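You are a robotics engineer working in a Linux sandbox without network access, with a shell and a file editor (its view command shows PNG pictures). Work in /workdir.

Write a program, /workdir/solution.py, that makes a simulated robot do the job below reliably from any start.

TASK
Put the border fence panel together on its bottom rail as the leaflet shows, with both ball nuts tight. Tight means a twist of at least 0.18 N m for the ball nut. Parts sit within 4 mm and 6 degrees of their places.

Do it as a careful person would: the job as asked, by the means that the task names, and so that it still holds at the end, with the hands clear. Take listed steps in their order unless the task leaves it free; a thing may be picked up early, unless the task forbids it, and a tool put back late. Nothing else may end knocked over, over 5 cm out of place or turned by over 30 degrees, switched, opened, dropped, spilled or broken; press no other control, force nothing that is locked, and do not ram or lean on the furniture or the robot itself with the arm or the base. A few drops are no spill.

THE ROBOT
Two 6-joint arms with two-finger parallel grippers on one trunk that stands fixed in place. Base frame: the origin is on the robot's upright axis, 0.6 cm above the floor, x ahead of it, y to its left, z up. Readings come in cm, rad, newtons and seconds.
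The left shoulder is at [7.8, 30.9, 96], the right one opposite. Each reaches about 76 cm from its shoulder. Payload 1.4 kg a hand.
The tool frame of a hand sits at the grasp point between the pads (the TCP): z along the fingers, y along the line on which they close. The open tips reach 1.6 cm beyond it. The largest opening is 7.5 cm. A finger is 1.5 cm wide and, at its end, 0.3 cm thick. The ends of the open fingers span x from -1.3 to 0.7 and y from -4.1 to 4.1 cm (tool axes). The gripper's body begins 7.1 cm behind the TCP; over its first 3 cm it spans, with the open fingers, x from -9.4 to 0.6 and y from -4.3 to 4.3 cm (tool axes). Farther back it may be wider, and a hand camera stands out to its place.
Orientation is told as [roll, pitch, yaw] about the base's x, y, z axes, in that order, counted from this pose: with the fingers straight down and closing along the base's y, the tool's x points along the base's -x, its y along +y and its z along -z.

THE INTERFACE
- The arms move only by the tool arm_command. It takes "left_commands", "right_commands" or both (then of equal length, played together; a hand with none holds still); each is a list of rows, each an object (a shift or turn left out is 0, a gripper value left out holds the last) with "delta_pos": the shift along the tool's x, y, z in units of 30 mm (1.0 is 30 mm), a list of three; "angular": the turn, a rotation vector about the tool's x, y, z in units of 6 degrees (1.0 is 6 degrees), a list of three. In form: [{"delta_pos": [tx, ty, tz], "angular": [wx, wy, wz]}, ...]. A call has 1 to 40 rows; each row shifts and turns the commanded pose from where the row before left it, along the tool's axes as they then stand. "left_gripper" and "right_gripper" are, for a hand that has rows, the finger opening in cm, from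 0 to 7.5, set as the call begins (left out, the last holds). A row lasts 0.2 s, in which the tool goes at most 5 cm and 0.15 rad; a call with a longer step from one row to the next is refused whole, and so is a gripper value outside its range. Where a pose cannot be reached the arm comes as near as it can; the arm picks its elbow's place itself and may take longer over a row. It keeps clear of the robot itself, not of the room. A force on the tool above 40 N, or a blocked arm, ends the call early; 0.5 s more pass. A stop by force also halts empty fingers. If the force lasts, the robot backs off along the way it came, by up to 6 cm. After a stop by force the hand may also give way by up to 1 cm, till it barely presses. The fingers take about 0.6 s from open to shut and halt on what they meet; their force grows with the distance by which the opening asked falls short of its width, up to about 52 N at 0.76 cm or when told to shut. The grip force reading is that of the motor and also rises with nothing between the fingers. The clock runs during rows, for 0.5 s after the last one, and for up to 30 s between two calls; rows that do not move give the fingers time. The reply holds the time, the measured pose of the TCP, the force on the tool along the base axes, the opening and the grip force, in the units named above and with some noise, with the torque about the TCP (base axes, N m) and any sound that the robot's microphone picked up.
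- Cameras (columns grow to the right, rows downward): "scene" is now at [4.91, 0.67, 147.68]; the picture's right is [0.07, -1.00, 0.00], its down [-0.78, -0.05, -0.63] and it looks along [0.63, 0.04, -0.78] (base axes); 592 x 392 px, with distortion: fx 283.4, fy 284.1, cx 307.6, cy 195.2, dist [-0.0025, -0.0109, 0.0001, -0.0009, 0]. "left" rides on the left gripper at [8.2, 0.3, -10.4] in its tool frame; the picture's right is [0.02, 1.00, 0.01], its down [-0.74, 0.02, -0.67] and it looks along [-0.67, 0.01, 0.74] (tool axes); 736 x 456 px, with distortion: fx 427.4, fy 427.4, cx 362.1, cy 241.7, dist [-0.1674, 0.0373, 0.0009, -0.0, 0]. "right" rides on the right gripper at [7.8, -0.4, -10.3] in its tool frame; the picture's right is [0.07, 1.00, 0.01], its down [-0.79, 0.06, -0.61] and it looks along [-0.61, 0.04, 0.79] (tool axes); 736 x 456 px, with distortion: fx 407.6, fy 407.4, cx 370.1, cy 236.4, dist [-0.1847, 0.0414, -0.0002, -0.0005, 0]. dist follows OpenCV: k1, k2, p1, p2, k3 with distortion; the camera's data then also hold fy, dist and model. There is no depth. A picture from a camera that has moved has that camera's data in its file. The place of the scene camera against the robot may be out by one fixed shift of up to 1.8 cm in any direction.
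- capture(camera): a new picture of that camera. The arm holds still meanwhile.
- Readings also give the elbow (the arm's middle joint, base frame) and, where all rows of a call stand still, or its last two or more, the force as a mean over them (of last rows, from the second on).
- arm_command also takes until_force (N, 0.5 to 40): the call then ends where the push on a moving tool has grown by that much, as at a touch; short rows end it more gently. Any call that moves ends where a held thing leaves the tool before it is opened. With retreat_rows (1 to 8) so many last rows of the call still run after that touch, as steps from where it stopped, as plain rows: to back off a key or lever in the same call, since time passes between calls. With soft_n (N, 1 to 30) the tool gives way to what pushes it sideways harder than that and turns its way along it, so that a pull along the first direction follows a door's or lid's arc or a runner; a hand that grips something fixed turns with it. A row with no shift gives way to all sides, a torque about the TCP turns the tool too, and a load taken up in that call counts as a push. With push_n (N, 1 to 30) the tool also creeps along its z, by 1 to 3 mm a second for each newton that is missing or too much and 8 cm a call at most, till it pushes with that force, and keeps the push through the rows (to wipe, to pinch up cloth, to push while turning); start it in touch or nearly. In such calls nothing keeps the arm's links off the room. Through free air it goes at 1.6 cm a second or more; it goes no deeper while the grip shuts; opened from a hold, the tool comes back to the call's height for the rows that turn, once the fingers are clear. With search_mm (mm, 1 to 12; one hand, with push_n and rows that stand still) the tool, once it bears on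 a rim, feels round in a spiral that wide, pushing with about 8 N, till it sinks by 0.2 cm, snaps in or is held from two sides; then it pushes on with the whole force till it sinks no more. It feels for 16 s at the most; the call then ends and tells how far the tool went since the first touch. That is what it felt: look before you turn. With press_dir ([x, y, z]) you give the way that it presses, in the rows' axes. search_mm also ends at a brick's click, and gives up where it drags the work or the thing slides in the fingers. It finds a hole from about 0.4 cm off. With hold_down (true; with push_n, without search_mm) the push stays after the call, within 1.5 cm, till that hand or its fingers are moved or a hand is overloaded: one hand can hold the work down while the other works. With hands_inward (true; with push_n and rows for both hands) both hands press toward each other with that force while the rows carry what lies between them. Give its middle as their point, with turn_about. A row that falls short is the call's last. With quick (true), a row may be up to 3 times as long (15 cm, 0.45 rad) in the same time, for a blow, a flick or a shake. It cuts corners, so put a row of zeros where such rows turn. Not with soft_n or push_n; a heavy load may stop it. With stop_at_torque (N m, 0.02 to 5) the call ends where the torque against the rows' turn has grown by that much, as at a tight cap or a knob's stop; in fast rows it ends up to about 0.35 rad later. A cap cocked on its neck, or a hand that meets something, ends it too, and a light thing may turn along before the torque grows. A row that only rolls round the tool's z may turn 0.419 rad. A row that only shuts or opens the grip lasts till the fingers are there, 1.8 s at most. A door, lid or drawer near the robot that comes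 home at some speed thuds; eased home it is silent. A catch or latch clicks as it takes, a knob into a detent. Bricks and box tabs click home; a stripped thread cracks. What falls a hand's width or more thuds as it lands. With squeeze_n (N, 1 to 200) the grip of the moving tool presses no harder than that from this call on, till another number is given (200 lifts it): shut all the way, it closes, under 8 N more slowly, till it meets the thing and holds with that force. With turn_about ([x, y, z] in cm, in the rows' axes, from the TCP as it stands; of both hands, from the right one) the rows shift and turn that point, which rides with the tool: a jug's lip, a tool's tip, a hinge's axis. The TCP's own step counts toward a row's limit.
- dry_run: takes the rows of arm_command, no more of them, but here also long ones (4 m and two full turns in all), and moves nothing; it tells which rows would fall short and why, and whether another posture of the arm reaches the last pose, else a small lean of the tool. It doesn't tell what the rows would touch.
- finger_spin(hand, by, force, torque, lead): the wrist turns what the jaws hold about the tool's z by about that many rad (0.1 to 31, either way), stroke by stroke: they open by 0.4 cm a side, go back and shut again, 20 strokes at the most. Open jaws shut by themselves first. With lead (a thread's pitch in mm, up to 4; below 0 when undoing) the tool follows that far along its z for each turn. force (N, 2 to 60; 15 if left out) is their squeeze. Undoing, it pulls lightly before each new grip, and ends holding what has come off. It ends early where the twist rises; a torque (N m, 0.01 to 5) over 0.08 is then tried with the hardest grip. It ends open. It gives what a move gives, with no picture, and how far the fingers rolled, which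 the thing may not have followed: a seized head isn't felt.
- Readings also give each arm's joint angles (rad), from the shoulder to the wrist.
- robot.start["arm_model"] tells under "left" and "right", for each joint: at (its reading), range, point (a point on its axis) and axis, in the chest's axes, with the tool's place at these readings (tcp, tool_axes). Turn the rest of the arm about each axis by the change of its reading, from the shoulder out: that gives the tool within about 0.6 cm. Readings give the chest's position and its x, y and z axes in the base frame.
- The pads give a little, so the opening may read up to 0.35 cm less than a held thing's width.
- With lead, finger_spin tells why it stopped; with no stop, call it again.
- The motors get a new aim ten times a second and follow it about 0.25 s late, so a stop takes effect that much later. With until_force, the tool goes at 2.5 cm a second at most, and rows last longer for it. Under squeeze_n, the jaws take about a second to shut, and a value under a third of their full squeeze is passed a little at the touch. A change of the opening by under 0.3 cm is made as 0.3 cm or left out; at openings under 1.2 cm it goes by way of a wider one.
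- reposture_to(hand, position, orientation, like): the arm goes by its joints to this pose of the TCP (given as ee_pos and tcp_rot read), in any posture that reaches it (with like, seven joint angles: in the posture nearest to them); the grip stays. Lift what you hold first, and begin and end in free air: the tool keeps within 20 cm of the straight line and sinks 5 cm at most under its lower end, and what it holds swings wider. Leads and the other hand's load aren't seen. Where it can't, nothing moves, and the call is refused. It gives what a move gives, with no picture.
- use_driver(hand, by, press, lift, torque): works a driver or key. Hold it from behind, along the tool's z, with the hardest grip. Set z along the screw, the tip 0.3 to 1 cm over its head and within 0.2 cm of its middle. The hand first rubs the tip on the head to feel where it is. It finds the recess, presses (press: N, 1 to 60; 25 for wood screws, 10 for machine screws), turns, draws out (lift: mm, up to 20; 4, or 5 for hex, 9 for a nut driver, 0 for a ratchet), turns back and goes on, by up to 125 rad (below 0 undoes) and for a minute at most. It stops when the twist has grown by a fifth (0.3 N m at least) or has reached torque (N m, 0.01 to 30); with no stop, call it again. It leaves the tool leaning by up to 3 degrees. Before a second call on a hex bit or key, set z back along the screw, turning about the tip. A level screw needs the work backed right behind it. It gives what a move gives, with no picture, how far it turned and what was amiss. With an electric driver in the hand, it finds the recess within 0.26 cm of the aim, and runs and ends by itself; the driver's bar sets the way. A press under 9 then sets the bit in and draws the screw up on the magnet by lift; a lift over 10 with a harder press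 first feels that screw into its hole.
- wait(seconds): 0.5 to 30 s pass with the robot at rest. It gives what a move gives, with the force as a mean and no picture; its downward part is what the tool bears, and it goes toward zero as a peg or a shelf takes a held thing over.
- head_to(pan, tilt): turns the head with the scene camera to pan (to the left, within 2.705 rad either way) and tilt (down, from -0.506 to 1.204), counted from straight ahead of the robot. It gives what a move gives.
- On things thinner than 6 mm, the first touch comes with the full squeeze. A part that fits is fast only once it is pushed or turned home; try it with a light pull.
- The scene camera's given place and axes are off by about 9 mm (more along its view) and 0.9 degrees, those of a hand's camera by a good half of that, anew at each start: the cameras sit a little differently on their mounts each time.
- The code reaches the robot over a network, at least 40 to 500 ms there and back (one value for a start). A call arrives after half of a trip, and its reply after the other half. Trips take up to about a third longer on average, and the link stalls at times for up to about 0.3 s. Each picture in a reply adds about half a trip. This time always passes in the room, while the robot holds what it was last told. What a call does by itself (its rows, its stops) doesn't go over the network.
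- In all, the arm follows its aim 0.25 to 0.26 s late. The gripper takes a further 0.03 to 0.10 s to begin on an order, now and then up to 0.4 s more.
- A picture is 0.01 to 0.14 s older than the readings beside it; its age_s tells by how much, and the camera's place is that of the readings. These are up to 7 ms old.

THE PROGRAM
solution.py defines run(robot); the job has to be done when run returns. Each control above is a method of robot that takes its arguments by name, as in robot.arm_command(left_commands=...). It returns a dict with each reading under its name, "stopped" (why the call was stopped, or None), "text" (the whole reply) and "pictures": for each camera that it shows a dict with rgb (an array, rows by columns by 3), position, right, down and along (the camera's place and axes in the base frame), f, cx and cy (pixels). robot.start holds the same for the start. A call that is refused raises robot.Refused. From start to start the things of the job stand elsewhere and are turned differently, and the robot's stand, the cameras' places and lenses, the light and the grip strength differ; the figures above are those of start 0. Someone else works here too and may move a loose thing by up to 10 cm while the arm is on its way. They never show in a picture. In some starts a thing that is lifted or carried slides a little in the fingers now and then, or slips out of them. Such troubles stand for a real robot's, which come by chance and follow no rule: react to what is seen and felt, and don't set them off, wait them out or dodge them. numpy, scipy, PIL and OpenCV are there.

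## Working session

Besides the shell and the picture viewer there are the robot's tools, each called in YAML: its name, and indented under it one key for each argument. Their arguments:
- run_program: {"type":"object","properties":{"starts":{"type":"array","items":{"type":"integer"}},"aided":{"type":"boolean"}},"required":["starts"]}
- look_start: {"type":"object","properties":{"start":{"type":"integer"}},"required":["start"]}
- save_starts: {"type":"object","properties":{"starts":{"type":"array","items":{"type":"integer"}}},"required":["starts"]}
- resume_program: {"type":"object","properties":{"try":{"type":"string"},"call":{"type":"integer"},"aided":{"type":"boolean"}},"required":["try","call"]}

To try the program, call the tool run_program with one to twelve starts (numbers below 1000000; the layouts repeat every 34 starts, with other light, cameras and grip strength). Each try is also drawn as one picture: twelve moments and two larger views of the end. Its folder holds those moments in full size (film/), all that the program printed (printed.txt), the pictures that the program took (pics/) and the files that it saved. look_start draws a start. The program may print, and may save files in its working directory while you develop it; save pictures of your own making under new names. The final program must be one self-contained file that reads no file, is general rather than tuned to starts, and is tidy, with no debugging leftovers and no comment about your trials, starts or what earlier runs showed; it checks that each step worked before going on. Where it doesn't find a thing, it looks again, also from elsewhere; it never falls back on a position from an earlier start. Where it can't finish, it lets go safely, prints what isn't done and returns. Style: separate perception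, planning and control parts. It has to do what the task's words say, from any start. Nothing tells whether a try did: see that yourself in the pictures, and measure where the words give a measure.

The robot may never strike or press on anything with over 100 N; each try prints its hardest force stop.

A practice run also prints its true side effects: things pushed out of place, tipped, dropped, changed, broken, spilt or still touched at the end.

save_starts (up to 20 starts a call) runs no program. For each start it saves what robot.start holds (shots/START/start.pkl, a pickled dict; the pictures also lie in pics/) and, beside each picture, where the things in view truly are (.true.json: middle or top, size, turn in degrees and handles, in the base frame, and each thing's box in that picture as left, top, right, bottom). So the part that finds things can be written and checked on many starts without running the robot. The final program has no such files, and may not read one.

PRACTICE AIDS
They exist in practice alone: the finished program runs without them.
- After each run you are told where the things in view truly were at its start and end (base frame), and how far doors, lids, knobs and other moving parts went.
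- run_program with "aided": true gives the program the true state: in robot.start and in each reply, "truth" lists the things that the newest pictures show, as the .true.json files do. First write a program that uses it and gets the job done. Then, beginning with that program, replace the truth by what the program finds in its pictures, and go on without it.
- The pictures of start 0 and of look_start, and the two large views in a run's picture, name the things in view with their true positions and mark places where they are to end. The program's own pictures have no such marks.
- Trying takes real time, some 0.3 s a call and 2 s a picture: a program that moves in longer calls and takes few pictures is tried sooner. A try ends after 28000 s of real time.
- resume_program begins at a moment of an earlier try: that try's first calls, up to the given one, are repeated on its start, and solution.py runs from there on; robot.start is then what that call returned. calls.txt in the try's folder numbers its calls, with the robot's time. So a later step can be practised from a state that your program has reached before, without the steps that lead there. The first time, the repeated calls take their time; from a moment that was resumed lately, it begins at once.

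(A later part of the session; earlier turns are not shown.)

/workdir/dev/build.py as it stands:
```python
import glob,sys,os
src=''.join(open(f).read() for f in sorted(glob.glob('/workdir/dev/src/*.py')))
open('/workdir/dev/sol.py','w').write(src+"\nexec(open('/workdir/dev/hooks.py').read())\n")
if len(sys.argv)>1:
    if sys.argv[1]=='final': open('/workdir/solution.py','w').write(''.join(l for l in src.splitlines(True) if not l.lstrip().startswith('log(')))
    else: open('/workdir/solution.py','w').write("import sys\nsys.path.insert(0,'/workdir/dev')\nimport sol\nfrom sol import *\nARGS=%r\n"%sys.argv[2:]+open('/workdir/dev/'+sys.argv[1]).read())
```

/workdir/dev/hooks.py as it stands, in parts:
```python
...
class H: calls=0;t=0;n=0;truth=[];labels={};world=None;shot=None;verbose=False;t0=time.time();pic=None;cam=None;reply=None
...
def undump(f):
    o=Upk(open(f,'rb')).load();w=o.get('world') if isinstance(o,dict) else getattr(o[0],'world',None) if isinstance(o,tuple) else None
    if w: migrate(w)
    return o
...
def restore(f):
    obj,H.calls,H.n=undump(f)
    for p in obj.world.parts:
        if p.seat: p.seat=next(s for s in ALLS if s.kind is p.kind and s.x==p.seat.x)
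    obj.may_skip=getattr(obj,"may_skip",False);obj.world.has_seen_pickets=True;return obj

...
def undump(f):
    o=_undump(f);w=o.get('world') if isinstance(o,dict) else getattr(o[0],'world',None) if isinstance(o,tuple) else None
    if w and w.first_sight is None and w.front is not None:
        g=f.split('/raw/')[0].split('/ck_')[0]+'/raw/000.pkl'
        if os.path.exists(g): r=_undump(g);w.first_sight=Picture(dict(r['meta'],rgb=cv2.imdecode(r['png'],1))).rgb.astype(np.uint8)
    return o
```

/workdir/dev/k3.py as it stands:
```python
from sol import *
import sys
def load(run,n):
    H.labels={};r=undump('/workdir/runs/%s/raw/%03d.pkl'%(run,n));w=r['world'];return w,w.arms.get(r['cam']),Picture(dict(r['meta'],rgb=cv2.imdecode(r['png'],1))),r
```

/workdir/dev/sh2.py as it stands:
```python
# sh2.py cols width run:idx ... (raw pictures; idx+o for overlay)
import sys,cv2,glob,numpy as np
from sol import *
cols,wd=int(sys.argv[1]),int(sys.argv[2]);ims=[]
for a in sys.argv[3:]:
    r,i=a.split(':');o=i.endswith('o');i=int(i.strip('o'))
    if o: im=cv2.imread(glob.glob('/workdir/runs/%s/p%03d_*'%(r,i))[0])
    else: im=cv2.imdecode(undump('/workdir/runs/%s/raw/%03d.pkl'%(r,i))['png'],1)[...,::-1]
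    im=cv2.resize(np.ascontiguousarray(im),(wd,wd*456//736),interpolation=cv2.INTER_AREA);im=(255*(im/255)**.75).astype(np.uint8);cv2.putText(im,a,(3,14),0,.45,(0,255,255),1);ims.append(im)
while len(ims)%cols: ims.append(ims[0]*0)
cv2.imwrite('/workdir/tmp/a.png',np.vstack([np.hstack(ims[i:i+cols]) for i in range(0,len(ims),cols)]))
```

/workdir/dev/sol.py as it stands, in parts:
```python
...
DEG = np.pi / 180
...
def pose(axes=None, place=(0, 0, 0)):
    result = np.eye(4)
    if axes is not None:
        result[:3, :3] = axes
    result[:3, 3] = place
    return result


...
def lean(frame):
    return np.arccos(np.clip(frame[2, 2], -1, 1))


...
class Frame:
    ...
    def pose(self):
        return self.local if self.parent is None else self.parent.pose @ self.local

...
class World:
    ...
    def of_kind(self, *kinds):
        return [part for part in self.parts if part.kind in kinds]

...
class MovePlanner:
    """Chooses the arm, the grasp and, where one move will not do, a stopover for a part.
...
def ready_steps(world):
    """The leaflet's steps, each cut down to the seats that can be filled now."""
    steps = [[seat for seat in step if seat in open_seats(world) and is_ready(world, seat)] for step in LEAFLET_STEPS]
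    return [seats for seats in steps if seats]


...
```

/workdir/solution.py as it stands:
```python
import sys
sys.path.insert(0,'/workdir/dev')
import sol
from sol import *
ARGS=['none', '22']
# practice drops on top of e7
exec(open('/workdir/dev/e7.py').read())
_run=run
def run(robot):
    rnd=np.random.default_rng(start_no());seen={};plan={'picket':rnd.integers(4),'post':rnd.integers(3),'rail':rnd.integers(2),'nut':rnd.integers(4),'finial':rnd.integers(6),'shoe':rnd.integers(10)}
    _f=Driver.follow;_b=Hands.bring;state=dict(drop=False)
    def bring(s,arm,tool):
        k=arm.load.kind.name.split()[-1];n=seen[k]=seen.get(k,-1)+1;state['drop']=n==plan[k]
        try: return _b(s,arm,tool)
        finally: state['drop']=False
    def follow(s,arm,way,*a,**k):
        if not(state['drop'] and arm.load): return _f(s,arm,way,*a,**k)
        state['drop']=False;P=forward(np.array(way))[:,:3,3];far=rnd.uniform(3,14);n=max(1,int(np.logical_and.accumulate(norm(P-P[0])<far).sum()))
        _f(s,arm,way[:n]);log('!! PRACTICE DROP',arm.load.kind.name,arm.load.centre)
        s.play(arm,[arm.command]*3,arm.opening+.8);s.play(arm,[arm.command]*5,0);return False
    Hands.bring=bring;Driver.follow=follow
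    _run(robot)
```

```bash
cd /workdir/dev; sed -n 108,422p src/52_moves.py; cat h2.py
```

```text
    return (tools[..., Z, :3] @ HAND_BULGES.T + tools[..., Z, 3:]).min(axis=-1)


def spine_of(kind):
    """Points along a part's longest axis."""
    extent = kind.shape.extent
    return kind.shape.centre + np.outer(np.linspace(-0.5, 0.5, 30), extent * np.eye(3)[extent.argmax()])


def holds_across(world, kind, place, closings):
    """Tool poses in the axes of a part that has this pose, with the fingers closing in these directions."""
    holds, drawbacks = [np.zeros((0, 4, 4))], [np.zeros(0)]
    for closing, (x, z, drawback) in itertools.product(closings, GRIP_SPOTS[kind]):
        along_axis = abs(closing @ place[:3, 2])
        if max(abs(closing[2]), along_axis) < 0.6:
            spot = apply(place, np.array([x, 0, z]) * world.size)
            fingertips = spot + np.outer((-1, 0, 1), closing) * (kind.width / 2 + 1) * (kind in (NUT, FINIAL))
            height = spot[2] - (place[2, 3] if kind is SHOE and lean(place) < 0.6 else world.support(fingertips).max())
            depth = np.clip(FINGERTIP + 0.25 - height, 0.4, 1.3)
            lift = np.maximum((FINGERTIP - depth) * np.cos(TILTS) + 0.45 * np.abs(np.sin(TILTS)) + 0.2 - height, 0)
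            front = unit(np.cross(UP, closing))
            upright = pose(np.c_[front, closing, np.cross(front, closing)], spot)
            holds.append(inverse(place) @ shift(z=lift) @ upright @ turn(Y, -TILTS) @ shift(z=-depth))
            drawbacks.append(drawback + 3 * along_axis + 0.1 * (TILTS - 0.5) ** 2)
    holds, drawbacks = np.concatenate(holds), np.concatenate(drawbacks)
    x, _, z = np.moveaxis((inverse(holds)[:, None] @ shift(*spine_of(kind).T * world.size))[..., :3, 3], -1, 0)
    is_clear = ~((z < np.where(x < 2, PALM + 0.6, PALM - 2 * (kind is TOP_RAIL))) & (x > -11) & (x < 11)).any(axis=1)
    return holds[is_clear], drawbacks[is_clear]


def possible_holds(world, kind, place):
    """By the faces with the fingers wide or narrow and, for small things, also over the corners."""
    width, around = kind.width * world.size, turn(Z, np.arange(24) * 15 * DEG)[:, :3, 1]
    level = apply(turn(Z, np.arctan2(place[1, 2], place[0, 2])), around)
    poses, drawbacks = holds_across(world, kind, place, level if kind is NUT else around[::6] @ place[:3, :3].T)
    if kind is TOP_RAIL:
        poses, drawbacks = (each[np.abs(poses[:, 0, 1]) < 0.5] for each in (poses, drawbacks))
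    holds = [Holds(poses, drawbacks, width + 1.6), Holds(poses, drawbacks + 0.6, width + 0.9)]
    if kind in (SHOE, FINIAL):
        poses, drawbacks = holds_across(world, kind, place, np.delete(around, np.s_[::6], 0) @ place[:3, :3].T)
        holds.append(Holds(poses, drawbacks + 1.5, 1.33 * width + 0.9))
    return holds


def jostled(kind, holds, times=40):
    """Many holds that are a little off these, for parts that are hard to get at."""
    poses, drawbacks = np.repeat(holds.poses, times, axis=0), np.repeat(holds.drawbacks, times)
    shares = np.random.default_rng().uniform(-1, 1, (6, len(poses)))
    (x, y, z), angles = shares[:3] * [[0.35], [0.25], [0.15]], shares[3:] * (0.4 if kind is NUT else 0.12)
    swings = turn(X, angles[X]) @ turn(Y, angles[Y]) @ turn(Z, angles[Z])
    drawbacks = drawbacks + 0.7 + 0.4 * norm(shares.T) ** 2
    return Holds(poses @ shift(x, y, z + 0.8) @ swings @ shift(z=-0.8), drawbacks, holds.opening)


def low_attitudes(world, part, count=700):
    """Tool poses, about the fingertips, in which some hand can reach down to a part without touching the bench."""
    yaws, tilts, rolls = np.random.default_rng().uniform((-np.pi, -0.7, -1.5), (np.pi, 1.2, 1.5), (80 * count, 3)).T
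    attitudes = tool_axes(yaws, tilts) @ turn(Z, rolls) @ shift(z=-FINGERTIP)
    attitudes = attitudes[lowest_bulge(attitudes) > 1]
    room = np.max([arm.joint_room(arm.solve(shift(*part.centre) @ attitudes)) for arm in world.arms.values()], axis=0)
    return attitudes[room > 0][:count]


def rakes(part, way, opening, attitudes):
    """Holds that set the fingertips down close behind a part, to shove it this way.
    They should meet it low down and on a broad front."""
    course = pose(np.c_[way, np.cross(UP, way), UP], np.r_[part.centre[:2], part.world.support(part.centre)])
    asides, heights = np.random.default_rng().uniform((-0.6, 0.35), (0.6, 1), (len(attitudes), 2)).T
    tools = shift(0, asides, heights) @ pose(course[:3, :3].T) @ attitudes
    sections = np.linspace(FINGER_SECTIONS[3:-1], FINGER_SECTIONS[4:], 6).reshape(-1, 5)
    fingers = np.array([(x, side * (opening / 2 + y), z) for z, back, front, inner, outer in sections
                        for x in np.linspace(back, front, 4) for y in (inner, outer) for side in (1, -1)])
    tools[:, Z, 3] += heights - (tools[:, Z, :3] @ fingers.T + tools[:, Z, 3:]).min(axis=1)
    ahead, aside, high = np.moveaxis(tools[:, :3, :3] @ fingers.T + tools[:, :3, 3:], 1, 0)
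    skin = apply(inverse(course) @ part.pose, np.linspace(*part.shape.ends.swapaxes(0, 1), 6).reshape(-1, 3) * part.size)
    levels = np.arange(0, 7, 0.1)
    rear = (skin[:, X] + 6 * np.maximum(np.abs(skin[:, Z] - levels[:, None]) - 0.1, 0)).min(axis=1)
    overlaps = np.where(np.abs(aside) < 1.8, ahead - np.interp(high, levels, rear), -9)
    touching = np.where(overlaps > overlaps.max(axis=1, keepdims=True) - 0.2, aside, np.nan)
    flank = np.minimum(np.nanmax(touching, axis=1), -np.nanmin(touching, axis=1))
    drawbacks = 4 * np.maximum(0.8 - flank, 0) + np.maximum(overlaps.max(axis=1) + rear.min() - 0.6, 0) + 2 * heights - 0.7
    poses = inverse(part.pose) @ course @ shift(x=-overlaps.max(axis=1) - RAKE_GAP) @ tools
    return Holds(poses[drawbacks < 5], drawbacks[drawbacks < 5], opening)


def standoff(kind, tools):
    """The poses from which the open hand comes to these grasps, and to which it withdraws."""
    if kind in BARS:
        return tools @ shift(z=-4.5)
    return shift(z=2.5 if kind is FINIAL else 1.5) @ tools @ shift(z=-3.0)


def swung(tool, point, axis, angles):
    """The tool pose turned by each of the angles about an axis through a point."""
    swings = np.array([from_twist(np.r_[0, 0, 0, angle * axis]) for angle in angles])
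    return shift(*point) @ swings @ shift(*-point) @ tool


def spiral(tool, point, radius, swing):
    """Tool poses that spiral out from this one and back, swinging about the upright through a point."""
    rows = np.arange(1, 25)
    growth = np.minimum(rows / 17, (rows[-1] - rows) / 5).clip(0, 1)
    offsets = shift(radius * growth * np.cos(1.0 * rows), radius * growth * np.sin(1.0 * rows))
    return offsets @ swung(tool, point, UP, swing * growth * np.sin(0.6 * rows))


def corner_first(tool, point, diagonal):
    """Tool poses that dip one corner of a blunt foot into its hole, slide it home and set it upright."""
    rows = np.arange(20)
    along = np.interp(rows, (4, 10), (-0.4, 0.05))
    height = np.interp(rows, (0, 4, 12, 19), (0.7, 0, 0, -0.4))
    tilt = np.interp(rows, (10, 17), (0.13, 0))
    return shift(*(np.outer(diagonal, along) + np.outer(UP, height))) @ swung(tool, point, np.cross(UP, diagonal), tilt)


@dataclass
class Stroke:
    """Tool poses against the middle of a ball nut that swing clockwise about its stud, and one to come in by."""
    arm: Arm
    tools: np.ndarray
    entry: np.ndarray
    merit: float


def plan_stroke(world, nut):
    """The longest stroke, preferably with the fingers pointing down, or None."""
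    strokes, yaws = [], -np.arange(0, 10, STROKE_STEP)
    for arm in world.arms.values():
        room = Room(world, arm, [nut], partner=False)
        for tilt in np.arange(-20, 90, 6) * DEG:
            tools = tool_axes(yaws, tilt) @ shift(z=-0.5)
            joints = arm.solve(shift(*nut.point(z=BALL_HEIGHT)) @ np.array([tools, standoff(NUT, tools)]))
            good = (arm.joint_room(joints) > 0.05) & (np.abs(joints[..., 4]) < 1.15)
            if good.any():
                good[good] = room.ease(joints[good], STROKE_OPENING) > 0.9
            for first, last in np.flatnonzero(np.diff(np.r_[0, good[0], 0])).reshape(-1, 2):
                entries = tools[first:last][good[1, first:last]]
                if len(entries):
                    strokes.append(Stroke(arm, tools[first:last], entries[len(entries) // 2], (last - first) * (2 - tilt)))
    return max(strokes, key=lambda stroke: stroke.merit, default=None)


class MovePlanner:
    """Chooses the arm, the grasp and, where one move will not do, a stopover for a part.
    A held part is never quite where it was planned to be in the fingers, and is given some slack."""

    def __init__(self, world, part, without=(), filled=()):
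        self.world, self.part, self.kind, self.slack = world, part, part.kind, 0.3 * part.is_held
        self.rooms = {arm: Room(world, arm, [part, *without], False, filled) for arm in world.arms.values()}
        if part.is_held:
            self.grasps = [(part.parent, Holds(inverse(part.local)[None], np.zeros(1), part.parent.opening + 1.2))]
        else:
            here, choices = [Station(part.pose, lift_of(part.kind))], possible_holds(world, part.kind, part.pose)
            self.grasps = self.grasps_at(here, choices)
            if self.grasp_cost > EASY_MOVE and part.kind in SMALL_KINDS:
                self.grasps += self.grasps_at(here, [jostled(part.kind, holds) for holds in choices[1:]])

    @property
    def grasp_cost(self):
        return min((holds.drawbacks[0] for _, holds in self.grasps), default=np.inf)

    def costs(self, arm, stations, holds, rough=False):
        """How awkward it is to work at each station (rows) with each hold; rough leaves out the obstacles."""
        places = shift(z=self.slack) @ np.array([station.pose for station in stations])[:, None]
        tools = places @ holds.poses
        away, above = standoff(self.kind, tools), shift(z=[[station.rise - 2 * self.slack] for station in stations]) @ tools
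        keys = [tools, away, above] + ([] if rough else [(tools + away) / 2, (tools + above) / 2])
        if self.kind is NUT and stations[0].seat:
            keys += [places @ turn(Z, swing) @ holds.poses for swing in FIRST_TURNS[:0:-6 if rough else -2]]
        joints = arm.solve(np.stack(keys, axis=2))
        room = arm.joint_room(joints).min(axis=2) * (lowest_bulge(tools) > self.world.bench + 2.3)
        costs = np.where(room > 0.015, 2 * np.maximum(1 - room / 0.2, 0) ** 2, np.inf)
        costs += np.nan_to_num(0.5 * joints[..., 0, 4] ** 4) + holds.drawbacks + [[station.drawback] for station in stations]
        for key in range(0 if rough else len(keys)):
            alive = np.isfinite(costs)
            if alive.any():
                ease = self.rooms[arm].ease(joints[alive, key], holds.opening)
                costs[alive] += np.where(ease > 0.3, 3 * np.maximum(1 - ease / 1.3, 0) ** 2, np.inf)
        return costs

    def grasps_at(self, stations, choices):
        """Pairs of an arm and the holds that it can use at one of the stations, with that cost in their drawbacks."""
        grasps, random = [], np.random.default_rng()
        for arm, holds in itertools.product(self.rooms, choices if stations else []):
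            costs = self.costs(arm, stations, holds).min(axis=0) + random.uniform(0, self.part.setbacks, len(holds.poses))
            usable = np.argsort(costs)[:min(np.isfinite(costs).sum(), 120)]
            if len(usable):
                grasps.append((arm, Holds(holds.poses[usable], costs[usable], holds.opening)))
        return grasps

    def best_move(self, grasps, targets):
        best = None
        for arm, holds in sorted(grasps, key=lambda grasp: grasp[1].drawbacks[0]):
            if not best or holds.drawbacks[0] < best.cost:
                costs = self.costs(arm, targets, holds)
                target, hold = np.unravel_index(costs.argmin(), costs.shape)
                best = cheapest([best, Move(self.part, arm, holds.poses[hold], holds.opening, targets[target], costs.min())])
        return best

    def rough_costs(self, grasps, targets):
        return np.min([np.full(len(targets), np.inf)] + [self.costs(arm, targets, holds, True).min(axis=1)
                                                         for arm, holds in grasps], axis=0)

    def stopovers(self, leaning):
        """Flat, free places where the part can be let go with this lean, and how cramped each is."""
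        world, kind, random = self.world, self.kind, np.random.default_rng()
        count, margin = (1000, 1.0) if kind is TOP_RAIL else (400 if kind is SHOE and leaning > 1 else 150, 2.5)
        spots, room, free = bench_grid(world, 1.0), Room(world, None, [self.part], partner=False), np.zeros((200, 200))
        along, back, _ = apply(inverse(world.rail.pose), spots).T
        free[tuple(spots[:, :2].T.astype(int))] = np.min([
            room.box_distances(spots + UP)[~room.is_flat].min(axis=0), np.abs(world.inside_boards(spots)) + 0.5,
            world.inside_bench(spots), world.off_chocks(spots), np.maximum(np.abs(along) - 18, -back - 4)], axis=0)
        is_near = np.hypot(spots[:, 0] - 6, np.abs(spots[:, 1]) - 30) < 58
        spots = random.choice(spots[is_near & (free[tuple(spots[:, :2].T.astype(int))] > 1.5)], 25 * count)
        places = shift(*spots.T) @ turn(Z, random.uniform(-np.pi, np.pi, len(spots))) @ kind.resting(leaning, world.size)
        spins = random.normal(spin(self.part.pose), 0.4 / (np.sin(lean(self.part.pose)) + 0.01), len(spots))
        places = places @ turn(Z, spins - wrap(spins, kind.period))
        spheres = cargo_spheres(kind, world.size, np.eye(4))
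        cells = np.round(places[:, :2, :3] @ spheres[:, :3].T + places[:, :2, 3:]).astype(int)
        gaps = (free[cells[:, 0], cells[:, 1]] - spheres[:, 3]).min(axis=1)
        if kind in BARS:
            gaps = np.minimum(gaps, np.abs(apply(inverse(world.rail.pose), spots)[:, 0]) - 22)
        chosen = np.flatnonzero(gaps > np.clip(gaps.max() - 1, 0.5, margin))[:count]
        headroom = room.box_distances(spots[chosen] + 12 * UP).min(axis=0)
        cramped = 0.5 * np.maximum(11 - headroom, 0)
        for other in world.parts:
            if kind in BARS and other.is_loose and other is not self.part:
                cramped += 0.5 * np.maximum(14 + 12 * (other.kind is SHOE) - norm((spots[chosen] - other.centre)[:, :2]), 0)
        return [Station(place, 3.0) for place in places[chosen]], cramped

    def leanings(self):
        """How the part may be let go: upright, lying again, propped as it is or, if a shoe, so that it tips upright."""
        now, lying = lean(self.part.pose), list(self.kind.leans)
        if self.kind is SHOE:
            return [0] + [TIPS_UPRIGHT / 2, TIPS_UPRIGHT, *lying[int(now > 100 * DEG):]] * bool(now > TIPS_UPRIGHT)
        is_propped = self.kind in (NUT, FINIAL) and now > 0.7 and abs(now - lying[0]) > 0.1
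        return [0] + lying * bool(self.part.is_held or now > 0.5) + [now] * bool(is_propped)

    def onward_grasps(self, place, targets):
        """The grasps that take the part on from a pose like this: to a target or, if a shoe lies, nearer to upright."""
        holds = possible_holds(self.world, self.kind, place)[0]
        if self.kind is not SHOE or lean(place) < TIPS_UPRIGHT:
            return self.grasps_at(targets, [holds])
        nearer = SHOE.resting(SHOE.leans[1] if lean(place) > 3 else TIPS_UPRIGHT, self.world.size)
        usable = lowest_bulge(nearer @ holds.poses) > 2.3
        holds = Holds(holds.poses[usable], holds.drawbacks[usable] + 2 * lean(place) ** 2 / np.pi, holds.opening)
        return [(arm, holds) for arm in self.rooms if usable.any()]

    def by_stopover(self, targets):
        """The first of two moves that bring the part to one of the targets, with the cost of both."""
        moves, kind, size = [], self.kind, self.world.size
        for leaning in self.leanings():
            stopovers, cramped = self.stopovers(leaning)
            if not stopovers or moves and cheapest(moves).cost < 2:
                continue
            rests = [Station(kind.settled(each.pose @ turn(Z, -spin(each.pose)), size), each.rise) for each in stopovers]
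            onward, dead_end = self.onward_grasps(rests[0].pose, targets), 15 * bool(targets) + 5 * leaning
            rough = cramped + self.rough_costs(self.grasps, stopovers) + self.rough_costs(onward, rests).clip(max=dead_end)
            for rank, index in enumerate(np.argsort(rough)[:min(np.isfinite(rough).sum(), 40)]):
                move = self.best_move(self.grasps, [stopovers[index]])
                if move:
                    second, tipping = self.best_move(onward, [rests[index]]), abs(leaning - lean(rests[0].pose))
                    move.cost += 1 + tipping + 0.3 * cramped[index] + (min(second.cost, dead_end) if second else dead_end)
                    moves.append(move)
                if moves and cheapest(moves).cost < 1 + 0.3 * rank:
                    break
        return cheapest(moves)

    def slides(self, way):
        """Stations to which the part can slide this way, touching nothing and crossing no board's edge."""
        world, room = self.world, Room(self.world, None, [self.part], partner=False)
        steps = np.outer(np.arange(19), way)
        points = np.r_[self.part.centre[:2], world.support(self.part.centre) + 1.3] + steps
        to_edges = world.inside_boards(points) * np.sign(world.inside_boards(points[0]))
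        to_things = room.box_distances(points)[~room.is_flat].min(axis=0)
        gaps = np.minimum([to_things, to_edges, world.inside_bench(points) / 2], 2.0)
        is_free = np.logical_and.accumulate((gaps > gaps[:, :1] - 0.15).all(axis=0))
        return [Station(shift(*step) @ self.part.pose, 2.0) for step in steps[3::3][is_free[3::3]]]

    def shoves(self, way, attitudes):
        """Moves that shove the part this way, with the cost of the grasp that is to follow."""
        ends, choices = self.slides(way), possible_holds(self.world, self.kind, self.part.pose)[1:]
        starts = [Station(self.part.pose, 2.0)] * bool(ends)
        grasps = self.grasps_at(starts, (rakes(self.part, way, opening, attitudes) for opening in RAKE_OPENINGS))
        for end in ends:
            grasps = [(arm, holds) for arm, holds in self.worst_on_way(grasps, end, way) if len(holds.poses)]
            onward = sum(np.exp(-holds.drawbacks).sum() for _, holds in self.grasps_at([end] * bool(grasps), choices))
            for arm, holds in grasps if onward else []:
                cost = holds.drawbacks[0] + 0.15 * norm(end.pose[:3, 3] - self.part.point()) + 6 - np.log(onward)
                yield Move(self.part, arm, holds.poses[0], holds.opening, end, cost, is_shove=True)
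            if onward > 10:
                return

    def worst_on_way(self, grasps, end, way):
        """The grasps, costed and sorted anew for the last stretch of a slide."""
        stretch = [Station(shift(*-back * way) @ end.pose, end.rise) for back in (-2 * RAKE_GAP, 0.5)]
        for arm, holds in grasps:
            costs = self.costs(arm, stretch, Holds(holds.poses, 0, holds.opening)).max(axis=0)
            costs = np.maximum(holds.drawbacks, 0.5 * holds.drawbacks + costs)
            usable = np.argsort(costs)[:np.isfinite(costs).sum()]
            yield arm, Holds(holds.poses[usable], costs[usable], holds.opening)

    def by_shoving(self):
        """A move that slides a shoe or a nut to where the fingers can get round it."""
        if self.kind not in (SHOE, NUT) or self.grasp_cost < HARD_GRASP:
            return None
        ways = turn(Z, np.arange(24) * 15 * DEG + heading(self.world.of_kind(RACK)[0].pose))[:, :3, X]
        attitudes = low_attitudes(self.world, self.part)
        return cheapest(move for way in ways if len(attitudes) for move in self.shoves(way, attitudes))

    def plan(self, targets, direct_only=False):
        direct = self.best_move(self.grasps, targets) if targets else None
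        if direct_only or (direct and direct.cost < EASY_MOVE):
            return direct
        return cheapest([direct, self.grasps and self.by_stopover(targets), self.by_shoving()])
from sol import *
import sys
j=restore('/workdir/runs/'+sys.argv[1]);w=j.world
seats=ready_steps(w)[0]
for p in w.of_kind(seats[0].kind):
  if p.seat: continue
  pl=MovePlanner(w,p);print(p.kind.name,p.centre,p.certainty,p.setbacks,'lean',lean(p.pose)/DEG,'axis',p.pose[:3,2],[(a.name,len(h.poses),h.drawbacks[0]) for a,h in pl.grasps])
  for s in seats:
    t=s.stations(w);print(s.x,'direct',pl.best_move(pl.grasps,t))
    so,cr=pl.stopovers(0);print(len(so))
    on=pl.grasps_at(t,possible_holds(w,p.kind,so[0].pose)[:1]);print('onward',[(a.name,len(h.poses),h.drawbacks[0],np.unique((np.arccos(-h.poses[:,2,2])/DEG).round())) for a,h in on])
    print('rough',np.isfinite(pl.rough_costs(pl.grasps,so)).sum(),np.isfinite(pl.rough_costs(on,so)).sum())
    print(pl.by_stopover(t))
```

```bash
cd /workdir/dev; python3 build.py; cat > r8.py <<'E'
from sol import *
import sys,glob
for a in sys.argv[1:]:
    j=restore('/workdir/runs/'+a);w=j.world;run=a.split('/')[0]
    tr=[]
    for n in range(H.n-1,H.n-8,-1):
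        r=undump('/workdir/runs/%s/raw/%03d.pkl'%(run,n))
        if r['cam']=='scene': tr=r['truth'];break
    k=ready_steps(w)[0][0].kind;print('==',a,'pic',n,k.name,'true',[(np.round(t['centre'],1).tolist(),t['tilt'],t['yaw']) for t in tr if t['name']==k.name and t['centre'][2]<83])
    for p in w.of_kind(k):
        if not p.seat:
            pl=MovePlanner(w,p);print('   ',p.centre,'cert',p.certainty,'setb',p.setbacks,'lean %.0f'%(lean(p.pose)/DEG),'axis',p.pose[:3,2],[(a.name,len(h.poses),round(h.drawbacks[0],1)) for a,h in pl.grasps])
E
OMP_NUM_THREADS=1 python3 r8.py 058_start104/ck_524.pkl 058_start106/ck_796.pkl 058_start107/ck_677.pkl 058_start112/ck_405.pkl 058_start119/ck_907.pkl 058_start120/ck_600.pkl | sed 's/np.float64//g'
```

```text
== 058_start104/ck_524.pkl pic 124 twisted picket true [([72.9, 14.2, 75.5], 90, -27.0)]
    [73.04 14.17 75.43] cert 2 setb 0 lean 89 axis [0.44 0.9  0.01] []
== 058_start106/ck_796.pkl pic 204 punched top rail true []
    [ 39.8  -14.06  75.37] cert 0 setb 0 lean 9 axis [0.01 0.15 0.99] [('left', 91, (0.0)), ('left', 90, (0.6)), ('right', 120, (0.0)), ('right', 120, (0.6))]
== 058_start107/ck_677.pkl pic 185 end post true [([42.2, 17.1, 76.3], 90, 86.0)]
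== 058_start112/ck_405.pkl pic 99 end post true [([55.4, 40.2, 77.6], 108, 92.0)]
    [55.41 39.87 77.57] cert 2 setb 0 lean 109 axis [ 0.95  0.02 -0.32] [('left', 2, (0.0)), ('left', 2, (0.6))]
== 058_start119/ck_907.pkl pic 191 bud finial true [([29.9, 26.2, 75.0], 89, -3.0)]
    [29.87 26.17 75.09] cert 2 setb 0 lean 88 axis [ 1.   -0.05  0.03] []
== 058_start120/ck_600.pkl pic 166 plain picket true [([59.6, 12.4, 75.1], 90, -17.0)]
    [59.65 12.19 75.17] cert 2 setb 0 lean 90 axis [-0.3  -0.96 -0.  ] []
```

```bash
cd /workdir/dev; cat > r9.py <<'E'
from k3 import *
for n in range(200,150,-1):
    r=undump('/workdir/runs/058_start106/raw/%03d.pkl'%n);t=[t for t in r['truth'] if t['name']=='punched top rail']
    if t: print(n,r['cam'],t[0]);break
E
OMP_NUM_THREADS=1 python3 r9.py; OMP_NUM_THREADS=1 python3 p2.py 058_start107 42.2 17.1 76.3 6 100 185; cp ../tmp/a.png ../tmp/b.png; grep -E " pic [0-9]+ (left|right).*pu:" ../runs/058_start106/log.txt | awk -F'[][ ]' '$2>503' | grep -oE "pic [0-9]+|!?pu:[0-9.]+" | tr '\n' ' ' | cut -c1-900;  grep -E " pic [0-9]+ scene.*pu:" ../runs/058_start106/log.txt | awk -F'[][ ]' '$2>503' | grep -oE "pic [0-9]+|!?pu:[0-9.]+" | tr '\n' ' ' | cut -c1-300
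```

```text
200 right {'name': 'punched top rail', 'centre': [38.6, -15.9, 76.0], 'size': [29.3, 2.4, 0.8], 'yaw': 0.0, 'tilt': 0, 'foot_top_z': [75.6, 76.4]}
9
pic 113 !pu:0.39 pic 126 !pu:0.36 pic 144 !pu:0.36 pic 157 !pu:0.42 pic 172 !pu:0.50 pic 173 pu:0.61 pic 176 !pu:0.37 pic 191 !pu:0.35 pic 192 pu:0.88 pic 195 !pu:0.40 pic 199 pu:0.76 pic 210 pu:0.65 
pic 111 pu:0.70 pic 112 !pu:0.72 pic 125 pu:0.73 pic 142 pu:0.71 pic 143 !pu:0.71 pic 156 pu:0.75 pic 174 pu:0.69 pic 175 !pu:0.76 pic 193 pu:0.72 pic 194 !pu:0.70 
```

```bash
cd /workdir/dev; sed -n 88,231p src/40_finder.py; sed -n 257,420p src/40_finder.py
```

```text
        samples = samples[(green > 55) & (red < 1.45 * blue)]
        shade = rgb / (np.median(samples, axis=0) if len(samples) > 20 else np.median(rgb)) + 0.03
        red, green, blue = np.moveaxis(shade, 2, 0)
        light, warmth = shade.mean(axis=2), (red - blue) / (red + blue)
        purple = cv2.GaussianBlur((red + blue - 2 * green) / (3 * light), (0, 0), 0.7)
        darkness = light / cv2.morphologyEx(light, cv2.MORPH_CLOSE, self.window(9))
        glow = warmth - cv2.morphologyEx(warmth, cv2.MORPH_OPEN, self.window(5))
        iron = ((darkness < 0.75) & (warmth < 0.12)) | ((darkness < 0.5) & (warmth < 0.3))
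        return warmth, {
            "iron": iron, "steel": iron | ((purple > 0.012) & (warmth < 0.15) & (light < 1.3)),
            "brass": (warmth > 0.3) & (glow > 0.07) & (purple < 0.05), "wood": warmth > 0.14,
            "paper": cv2.erode(darkness, self.window(8)) < 0.75,
            "bench": (np.abs(warmth) < 0.08) & (darkness > 0.6) & (light > 0.35)}

    def colour_shares(self, spots, offsets, mask, least):
        """Which spots have enough of these offsets on the mask: 1 is right, -1 wrong and 0 covered."""
        index, right, wrong = np.arange(len(spots)), np.zeros(len(spots)), np.zeros(len(spots))
        for some in np.split(offsets, (1, 4)):
            values = mask[self.cells(spots[index, None] + some)]
            right[index] += (values > 0).sum(axis=1)
            wrong[index] += (values < 0).sum(axis=1)
            index = index[wrong[index] <= 2 + right[index]]
        shares = right / (right + wrong + 1)
        return np.where((right > 0.35 * len(offsets)) & (shares > least), shares, 0)

    def edge_merits(self, kind, turned, spots, edges):
        """How well the outline of a thing with these axes meets the picture's edges at each spot."""
        size, merits = self.world.size_of(kind), np.zeros(len(spots))
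        tiles = np.floor(spots[:, :2] / (90 * self.pixel)) @ (1, 1000)
        for tile in np.unique(tiles):
            some = spots[tiles == tile]
            seen = self.to_eye @ shift(*some.mean(axis=0)) @ turned
            points, normals = OutlineFitter(self.picture, kind.shape, seen, size, np.eye(7), Screen()).outline(np.zeros(7))
            if len(points) > 15:
                few = np.searchsorted(np.cumsum(emphasis(normals)), np.linspace(0.01, 0.99, 50))
                ways = np.round(np.arctan2(normals[few, 1], normals[few, 0]) / np.pi * EDGE_DIRECTIONS).astype(int)
                cells = self.cells(some[:, None] + apply(turned, points[few] * size))
                merits[tiles == tile] = edges[(ways % EDGE_DIRECTIONS, *cells)].mean(axis=1)
        return merits

    def spots_for(self, kind, step):
        spots, eye = bench_grid(self.world, step), self.camera.pose[:3, 3]
        if kind in LOOSE_KINDS:
            spots = spots[self.world.inside_bench(spots) > (2.5 if kind in BARS else -0.5)]
            for leaflet in self.world.of_kind(LEAFLET):
                along, back, _ = apply(inverse(leaflet.pose), spots).T
                spots = spots[(np.abs(along) > 19) | (back < 0)]
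        else:
            spots[:, 2] = self.world.bench
            if kind is not BOTTOM_RAIL:
                spots = spots[norm(spots - self.world.rail.centre) < 48]
        return spots[norm(spots - eye) < CLOSE_VIEW + kind.shape.extent.max() / 2] if self.is_close else spots

    def guesses(self, kind, leaning, most, lift=0.0):
        """The likeliest places for a thing of this kind that rests with this lean, so high over bench or board."""
        world, size = self.world, self.world.size_of(kind)
        rest = kind.resting(leaning, size)
        length = np.abs(rest[:2, :3] * kind.shape.extent).max()
        step = max(0.3, length / 45)
        turn_step = min(2 * step / length, 0.3 if self.is_close else 0.4)
        if kind.period > np.pi:
            yaws = heading(world.rail.pose) + np.arange(-0.6, 0.6, turn_step)
        else:
            yaws = np.arange(0, kind.period if np.sin(leaning) < 0.1 else 2 * np.pi, turn_step) - np.pi
        is_fallen = is_fallen_bar(kind, rest)
        mask = np.where(self.masks[kind.material] & (self.changed() if is_fallen else True), 1, -1).astype(np.int8)
        mask *= self.uncovered(boards=kind is BOARD, cloths=kind.material != "iron", blocks=not is_fallen)
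        edges = np.array([cv2.dilate(each, self.window(1.3 * step)) for each in self.edges])
        spots = self.spots_for(kind, step) + lift * UP
        near_material = cv2.dilate((mask > 0).astype(np.uint8), self.window(1 + length / 10))
        spots = spots[near_material[self.cells(spots + apply(rest, kind.shape.centre * size))] > 0]
        found = [np.zeros((0, 5))]
        for yaw in yaws:
            turned = turn(Z, yaw) @ rest
            shares = self.colour_shares(spots, apply(turned, kind.shape.core * size), mask, 0.6)
            good = np.flatnonzero(shares)
            merits = self.edge_merits(kind, turned, spots[good], edges) + 0.3 * shares[good]
            found.append(np.c_[spots[good], np.full(len(good), yaw), merits])
        found, chosen = np.concatenate(found), []
        while len(found) and len(chosen) < most and found[:, 4].max() > 0.45:
            best = found[found[:, 4].argmax()]
            chosen.append(best)
            is_crowded = sum(norm(each[:2] - best[:2]) < 2 for each in chosen) > self.is_close
            is_alike = is_crowded | (np.abs(wrap(found[:, 3] - best[3], np.ptp(yaws) + turn_step)) < 1.5 * turn_step)
            found = found[~((norm(found[:, :2] - best[:2]) < 2) & is_alike)]
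        return [Guess(kind, shift(*each[:3]) @ turn(Z, each[3]) @ rest,
                      self.spread_at(kind, each[:3], step, turn_step, leaning), world.table) for each in chosen]

    def spread_at(self, kind, spot, step, turn_step, leaning):
        """Small things may lean on a board's edge or on a neighbour, and long things that lie on whatever is under them."""
        height, tilt = 0.03, 0.003
        if kind is TOP_RAIL:
            height, tilt = 0.6, 0.05
        elif kind in BARS and leaning:
            height, tilt = 1.0, 0.12
        elif kind is LEAFLET:
            tilt = 0.03
        elif kind in SMALL_KINDS:
            may_lean = abs(self.world.inside_boards(spot)) < 2 or (kind is FINIAL and leaning in kind.props)
            height, tilt = (0.35, 0.17) if may_lean else (0.04, 0.015)
        return step, step, height, tilt, tilt, 0.6 * turn_step

    def over_edge(self, guess):
        """The same guess, but tipped over the edge of the nearest board."""
        world, eye, foot = self.world, self.camera.pose[:3, 3], guess.place[:3, 3]
        inward = unit(world.inside_boards(foot + np.eye(3)) - world.inside_boards(foot - np.eye(3)))
        foot = eye + (foot - eye) * (world.bench + 0.55 - eye[Z]) / (foot - eye)[Z]
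        place = shift(*foot) @ from_twist(np.r_[0, 0, 0, 0.42 * np.cross(inward, UP)]) @ pose(guess.place[:3, :3])
        return Guess(guess.kind, place, (0.35, 0.35, 0.1, 0.07, 0.07, 0.25), guess.holder)

    def hunch_guesses(self, kind):
        """Where a lost part may have stayed behind. What is let go of over its seat may hang above that."""
        height = {NUT: 0.6, FINIAL: 0.4, TOP_RAIL: 1.5, **dict.fromkeys(BARS, 1.0)}.get(kind, 0.05)
        spread = (0.4, 0.4, height, 0.03, 0.03, 0.5 / kind.shape.extent[0])
        return [Guess(kind, place, spread, self.world.rail) for lost, place in self.world.hunches if lost is kind]

    def rack_guesses(self, kind):
        holes = [(x, 0) for x in RACK_POSTS] if kind is POST else [(x, RACK_DEPTH) for x in RACK_PICKETS]
        return [Guess(kind, rack.pose @ shift(*self.world.size * np.r_[hole, RACK_FLOOR]),
                      (0.15, 0.15, 0.05, 0.006, 0.006, 0.01), rack) for rack in self.world.of_kind(RACK) for hole in holes]

    def all_guesses(self, kinds):
        for kind in kinds:
            may_lie = kind not in BARS and (self.is_close or kind is not SHOE)
            for leaning in (0, *(kind.leans + kind.props) * may_lie):
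                for guess in self.guesses(kind, leaning, 2 + 2 * kind.count, 0.6 * (kind is TOP_RAIL)):
                    yield guess
                    if kind is SHOE and not leaning and abs(self.world.inside_boards(guess.place[:3, 3])) < 2:
                        yield self.over_edge(guess)
            yield from self.hunch_guesses(kind) + (self.rack_guesses(kind) if kind in BARS else [])

    def fallen_guesses(self, kinds):
        """A bar that has fallen lies flat, or across the rack's blocks or the rail, or with one end propped up."""
        for kind in kinds:
            for leaning, lift in [(QUARTER, 0.6), (QUARTER, 3.2), *itertools.product(kind.props, [0])]:
                yield from self.guesses(kind, leaning, 3, lift)

    def share_in_view(self, part):
        return self.world.share_in_view(self.picture, self.camera.pose, self.camera.parent, part, self.unknown)

    def share_on_material(self, part, mask=True):
        points = apply(part.pose, part.shape.core * self.world.size)
        return (self.masks[part.kind.material] & mask)[self.cells(points)].mean()

    def oddness(self, guess):
        """How unusual it is for a thing of its kind to rest so."""
        kind, leaning = guess.kind, lean(guess.place)
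        oddness = int(guess.holder is self.world.rail)
        if kind in BARS:
            return oddness + (guess.holder is self.world.table) + 2 * (0.3 < leaning < 1)
        is_fallen = leaning > 0.5 and not (kind is NUT and 1 < leaning < QUARTER)
        return oddness + is_fallen * (1 if kind is FINIAL and self.is_close else 2)

    def try_out(self, guess, least=np.inf):
        """Fits a guess and notes its merit. With enough of it, the thing joins the world."""
        world, kind = self.world, guess.kind
        others = [other for other in world.of_kind(*[kind] if guess.holder is world.rail else LOOSE_KINDS)
                  if other not in self.unknown and not other.is_held]
        part = Part(world, kind, guess.place, guess.holder)
        part.loosen(guess.spread, shift(*part.centre))
        share = self.share_in_view(part)
        fit = world.match(self.picture, self.camera, part) if share > (0.5 if self.is_close else 0.3) else None
        guess.merit = 0
        if fit and fit.shown > 0.4:
            centre = apply(part.pose @ from_twist(fit.change), part.shape.centre * world.size)
            if kind in FIXTURES or self.has_room(guess, centre, others):
                guess.merit = fit.merit - 0.2 * (1 - fit.shown) - 0.06 * self.oddness(guess) - self.block_flaw(part, fit)
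        if guess.merit < least:
            return world.forget(part)
        if guess.holder is world.table:
            part.loosen((8, 8, 0, 0, 0, 0.3 * (kind in FIXTURES)), shift(*part.centre))
        if self.is_close or kind is TOP_RAIL:
            part.note_sighting(self.camera)
        if part.certainty and kind not in (LEAFLET, BOARD):
            return world.accept(fit)
        return world.tie(part, self.camera, fit)

    def lacks(self, kinds):
        """From afar, look-alikes are only told apart by their number, and one too many is kept in mind."""
        known = [part for part in self.world.of_kind(*kinds) if part not in self.unknown]
        spare = SHOE in kinds and not self.is_close and self.world.missing(*kinds) > 0
        return len(known) < sum(kind.count for kind in kinds) + spare

    def find(self, kinds, guesses, least):
        """Adopts the best of the guesses, as long as the kit lacks things of these kinds."""
        guesses = list(guesses) if self.lacks(kinds) else []
        for guess in guesses:
            self.try_out(guess)
        for guess in sorted(guesses, key=lambda each: -each.merit):
            if guess.merit > least and self.lacks([guess.kind] if self.is_close else kinds):
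                self.try_out(guess, least)
        self.to_eye = inverse(self.camera.pose)

    def find_front(self):
        """The bench's front edge, which runs close before the boards, as a frame with x along it and y onto the bench."""
        yaws, gaps = (each.ravel() for each in np.meshgrid(np.arange(-0.6, 0.6, 0.01), np.arange(12, 40, 0.3)))
        frames = self.world.rail.pose @ turn(Z, yaws) @ shift(y=-gaps)
        oddness = 0.004 * gaps
        for board in self.world.of_kind(RACK, BOARD):
            corners = apply(board.pose, board.shape.solids[0] * board.size)
            margins = ((corners - frames[:, None, :3, 3]) * frames[:, None, :3, Y]).sum(axis=2).min(axis=1)
            oddness += 0.05 * np.maximum(np.abs(margins - 5.5) - 5, 0)
        along, inward, _, middle = np.moveaxis(frames[:, None, :3], -1, 0)
        line = middle + along * np.linspace(-62, 62, 50)[:, None]
        run = self.pixels(line[:, 30]) - self.pixels(line[:, 20])
        ways = np.round(np.arctan2(run[:, 0], -run[:, 1]) / np.pi * EDGE_DIRECTIONS).astype(int) % EDGE_DIRECTIONS
        on_bench = sum(self.masks["bench"][self.cells(line + depth * inward)] for depth in (1, 2.5, 4.5)) / 3
        shown = self.uncovered()[self.cells(line)]
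        contrast = norm(self.picture.rgb[self.cells(line + inward)] - self.picture.rgb[self.cells(line - inward)])
        merits = self.edges[(ways[:, None], *self.cells(line))] * on_bench ** 2 * contrast / (contrast + 15)
        return frames[np.argmax((merits * shown).sum(axis=1) / (shown.sum(axis=1) + 8) - oddness)]

    def _trace_side(self, board, frame, side, slack, shown):
        """How far the board reaches toward one side of a frame, and how clearly its edge shows there."""
        size, (low, high) = self.world.size, board.shape.boxes[0, :, :2]
        reach, ahead, _, behind = np.roll(np.r_[high, -low], -side) * size
        frame = frame @ turn(Z, side * QUARTER)
        height = BOARD_THICKNESS * size * (apply(inverse(frame), self.camera.pose[:3, 3])[0] < reach)
        outs = np.arange(reach - slack, reach + slack, 0.08)
        points = apply(frame, shift(outs[:, None], np.linspace(1.5 - behind, ahead - 1.5, 30), height)[..., :3, 3])
        inner, outer, beyond = (self.picture.sample(self.pixels(points + out * frame[:3, 0]), self.warmth)
                                for out in (-1.5 * self.pixel, 1.5 * self.pixel, 4.0))
        usable = shown[self.cells(points)]
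        steps = (inner - np.abs(outer)).clip(0, 0.4) * (outer < 0.6 * inner) * np.where(beyond < 0.6 * inner, 1, 0.4)
        steps = (steps * usable).sum(axis=1) / (usable.sum(axis=1) + 6)
        return (outs[steps.argmax()] if steps.max() > 0.07 else reach) / size, steps.max()

    def trace_boards(self, slack):
        """Finds the edges of the boards, whose sizes vary, within this distance of where they are thought to be."""
        shown = self.uncovered()
        for board in self.world.of_kind(RACK, BOARD):
            yaws = np.arange(-0.2, 0.2, 0.01) if board.kind is BOARD and not self.is_close else [0.0]
            sides = np.array([[self._trace_side(board, board.pose @ turn(Z, yaw), side, slack, shown)
                               for side in range(4)] for yaw in yaws])
            best = sides[..., 1].sum(axis=1).argmax()
            board.correct([0, 0, 0, 0, 0, yaws[best]])
            if board.kind is RACK:
                sides[best, ::2, 0] = RACK.shape.extent[0] / 2
            board.shape = board_shape(sides[best, :, 0], board.kind is RACK)

    def find_fixtures(self):
        world = self.world
        for kind in FIXTURES:
            if world.missing(kind) and (world.rail or kind is BOTTOM_RAIL):
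                self.find([kind], self.guesses(kind, 0, 4), 0.2 if kind is LEAFLET else 0.3)
            world.rail = next(iter(world.of_kind(BOTTOM_RAIL)), None)
        if world.front is None and not world.missing(*FIXTURES):
            self.trace_boards(7)
            world.front, world.first_sight = self.find_front(), self.picture.rgb.astype(np.uint8)
            self.find_cloths()

    def find_again(self, fixture, riders):
        """Looks round a fixture for a place where it fits clearly better with all that is on it, and notes it there."""
        world, start, kept = self.world, fixture.local, self.world.covariance.copy()

        def merit_at(place):
            fixture.local = place
            fit = world.match(self.picture, self.camera, fixture, riders)
            return fit.merit - self.block_flaw(fixture, fit) if fit and fit.shown > 0.3 else 0.3

        best, least = start, max(0.6, merit_at(start) + 0.15)
        fixture.upset(0.8)
        for guess in self.guesses(fixture.kind, 0, 5):
            offset = (guess.place - world.table.pose @ start)[:2, 3]
            place = shift(*offset) @ start @ turn(Z, wrap(heading(guess.place) - heading(start), np.pi))
            merit = merit_at(place) if norm(offset) < 13 else 0
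            if merit > least:
                least, best = merit, place
        fixture.local = best
        fit = best is not start and world.match(self.picture, self.camera, fixture, riders)
        world.covariance = kept
        if fit:
            fixture.upset(4)
            world.accept(fit)

    def find_cloths(self):
        """Notes the cloths, which are all that is large, warm in colour and not a board."""
        cloth = (self.masks["wood"] & self.uncovered(boards=True)).astype(np.uint8)
        cloth = cv2.morphologyEx(cv2.morphologyEx(cloth, cv2.MORPH_CLOSE, self.window(1.5)), cv2.MORPH_OPEN, self.window(5))
        spots = bench_grid(self.world, 2.5)
        self.world.cloth = spots[(cloth[self.cells(spots + 2 * UP)] > 0) & (np.abs(spots[:, 1]) > 15)]

    def find_parts(self):
        """Finds what the kit lacks, and drops the suspects that this explains or refutes."""
        world, least = self.world, 0.62 if self.is_close else 0.5
        for part in world.suspects if not self.is_close else []:
            world.forget(part)
        for kinds in LOOK_ALIKES:
            if kinds[0] in BARS:
                self.find(kinds, (guess for kind in kinds for guess in self.rack_guesses(kind)), least + 0.06)
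        for kinds in LOOK_ALIKES:
            self.find(kinds, self.all_guesses(kinds), least)
            standing = [part for part in world.of_kind(*kinds) if not is_fallen_bar(part.kind, part.pose)]
            if kinds[0] in BARS and world.has_seen_pickets and len(standing) < sum(kind.count for kind in kinds):
                self.find(kinds, self.fallen_guesses(kinds), least)
        unexplained = self.uncovered() | (self.uncovered(cloths=False) & self.masks["iron"])
        for part in self.unknown:
            heirs = [other for other in world.of_kind(*LOOSE_KINDS)
                     if other not in self.unknown and norm(other.centre - part.centre) < 2.5]
            for heir in heirs:
                heir.setbacks = part.setbacks
            if heirs or self.is_gone(part, unexplained):
                world.forget(part)
        world.hunches = [hunch for hunch in world.hunches if world.missing(hunch[0])]
        for part in world.unsure:
            kinds = next(kinds for kinds in LOOK_ALIKES if part.kind in kinds)
            if not world.missing(*([part.kind] if part.certainty else kinds)):
                world.forget(part)
```

```bash
cd /workdir/dev; python3 sh2.py 2 640 058_start106:111o 058_start106:113o 058_start106:173o 058_start106:192o >/dev/null && echo ok; grep -E " pic (10[7-9]|11[0-6]|19[1-9]) " ../runs/058_start106/log.txt | cut -c1-170
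```

```text
ok
[485 1056] pic 107 left d0.06/0.29 bo:0.83/1 po:0.89/1 pu:0.97/3 sh:0.79/3 fi:0.99/1 nu:0.91/10 !pl:0.76/28 tw:0.80/3
[486 1056] pic 108 scene  !ba:0.73/4 !bo:0.95/6 !pu:0.85/15 !fi:0.86/0 !fi:0.71/1 !fi:0.78/1 !nu:0.72/4
[489 1066] pic 109 left d0.05/0.16 bo:0.94/1 pu:0.91/1 po:0.94/1 !sh:0.68/6 fi:0.97/5 pl:0.78/4 fi:0.83/3 !sh:0.37/1
[499 1078] pic 110 left d0.04/0.15 bo:0.93/1 pu:0.91/1 po:0.91/1 sh:0.74/14 fi:0.98/6 pl:0.91/4 fi:0.84/1
[506 1092] pic 111 scene  !bo:0.96/3 !ba:0.81/4 !bo:0.87/0 !fi:0.89/0 !fi:0.79/1 !nu:0.89/1 !fi:0.81/2 !fi:0.80/1 !nu:0.67/4 pu:0.70/9
[508 1098] pic 112 scene  !bo:0.96/3 !ba:0.84/7 !bo:0.98/1 !fi:0.87/0 !fi:0.81/1 !nu:0.89/1 !fi:0.82/2 !fi:0.78/1 !nu:0.68/3 !pu:0.72/14
[511 1106] pic 113 right d0.04/0.14 bo:0.98/2 po:0.88/6 sh:0.85/0 pl:0.95/0 !sh:0.09/0 tw:0.93/1 !pu:0.39/5
[514 1112] pic 114 right d0.13/0.14 bo:0.95/4 po:0.70/2 pl:1.00/0
[517 1139] pic 115 left d0.05/0.13 bo:0.95/1 ba:0.93/1 pl:0.88/4 po:0.79/9 sh:0.86/0 !sh:0.34/0 sh:0.92/1 tw:0.93/1
[520 1144] pic 116 right d0.12/0.16 bo:0.91/7 !po:0.68/2
[741 1827] pic 191 right d0.03/0.11 bo:0.94/1 !pu:0.35/4 po:0.96/3 sh:0.99/0 pl:0.97/1 !sh:0.09/0 tw:0.97/1
[744 1843] pic 192 left d0.04/0.12 bo:1.00/0 pu:0.88/58 po:0.90/2 pl:0.93/9 tw:1.00/0
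[745 1843] pic 193 scene  !bo:0.93/2 !ba:0.98/1 !bo:0.96/1 !fi:0.81/1 !nu:0.94/1 !fi:0.90/0 !fi:0.76/0 !nu:0.46/1 pu:0.72/14
[748 1856] pic 194 scene  !bo:0.95/2 !ba:0.84/6 !bo:0.92/1 !fi:0.90/0 !fi:0.80/1 !nu:0.94/1 !fi:0.87/1 !fi:0.74/1 !nu:0.56/2 !pu:0.70/14
[751 1864] pic 195 right d0.01/0.12 bo:0.95/1 po:0.88/1 tw:0.86/2 pl:0.97/0 !sh:0.11/0 tw:0.93/0 !pu:0.40/8
[754 1877] pic 196 right d0.06/0.15 bo:0.97/6 po:0.76/0
[757 1910] pic 197 right d0.09/0.13 bo:0.97/2 po:0.84/1 fi:0.96/2 nu:0.99/4 !pl:0.50/0
[760 1920] pic 198 left d0.09/0.12 bo:0.87/5 ba:0.96/6
[763 1928] pic 199 left d0.08/0.13 bo:0.94/4 pl:0.93/0 tw:0.84/1 sh:0.96/1 sh:0.97/4 pu:0.76/3
```

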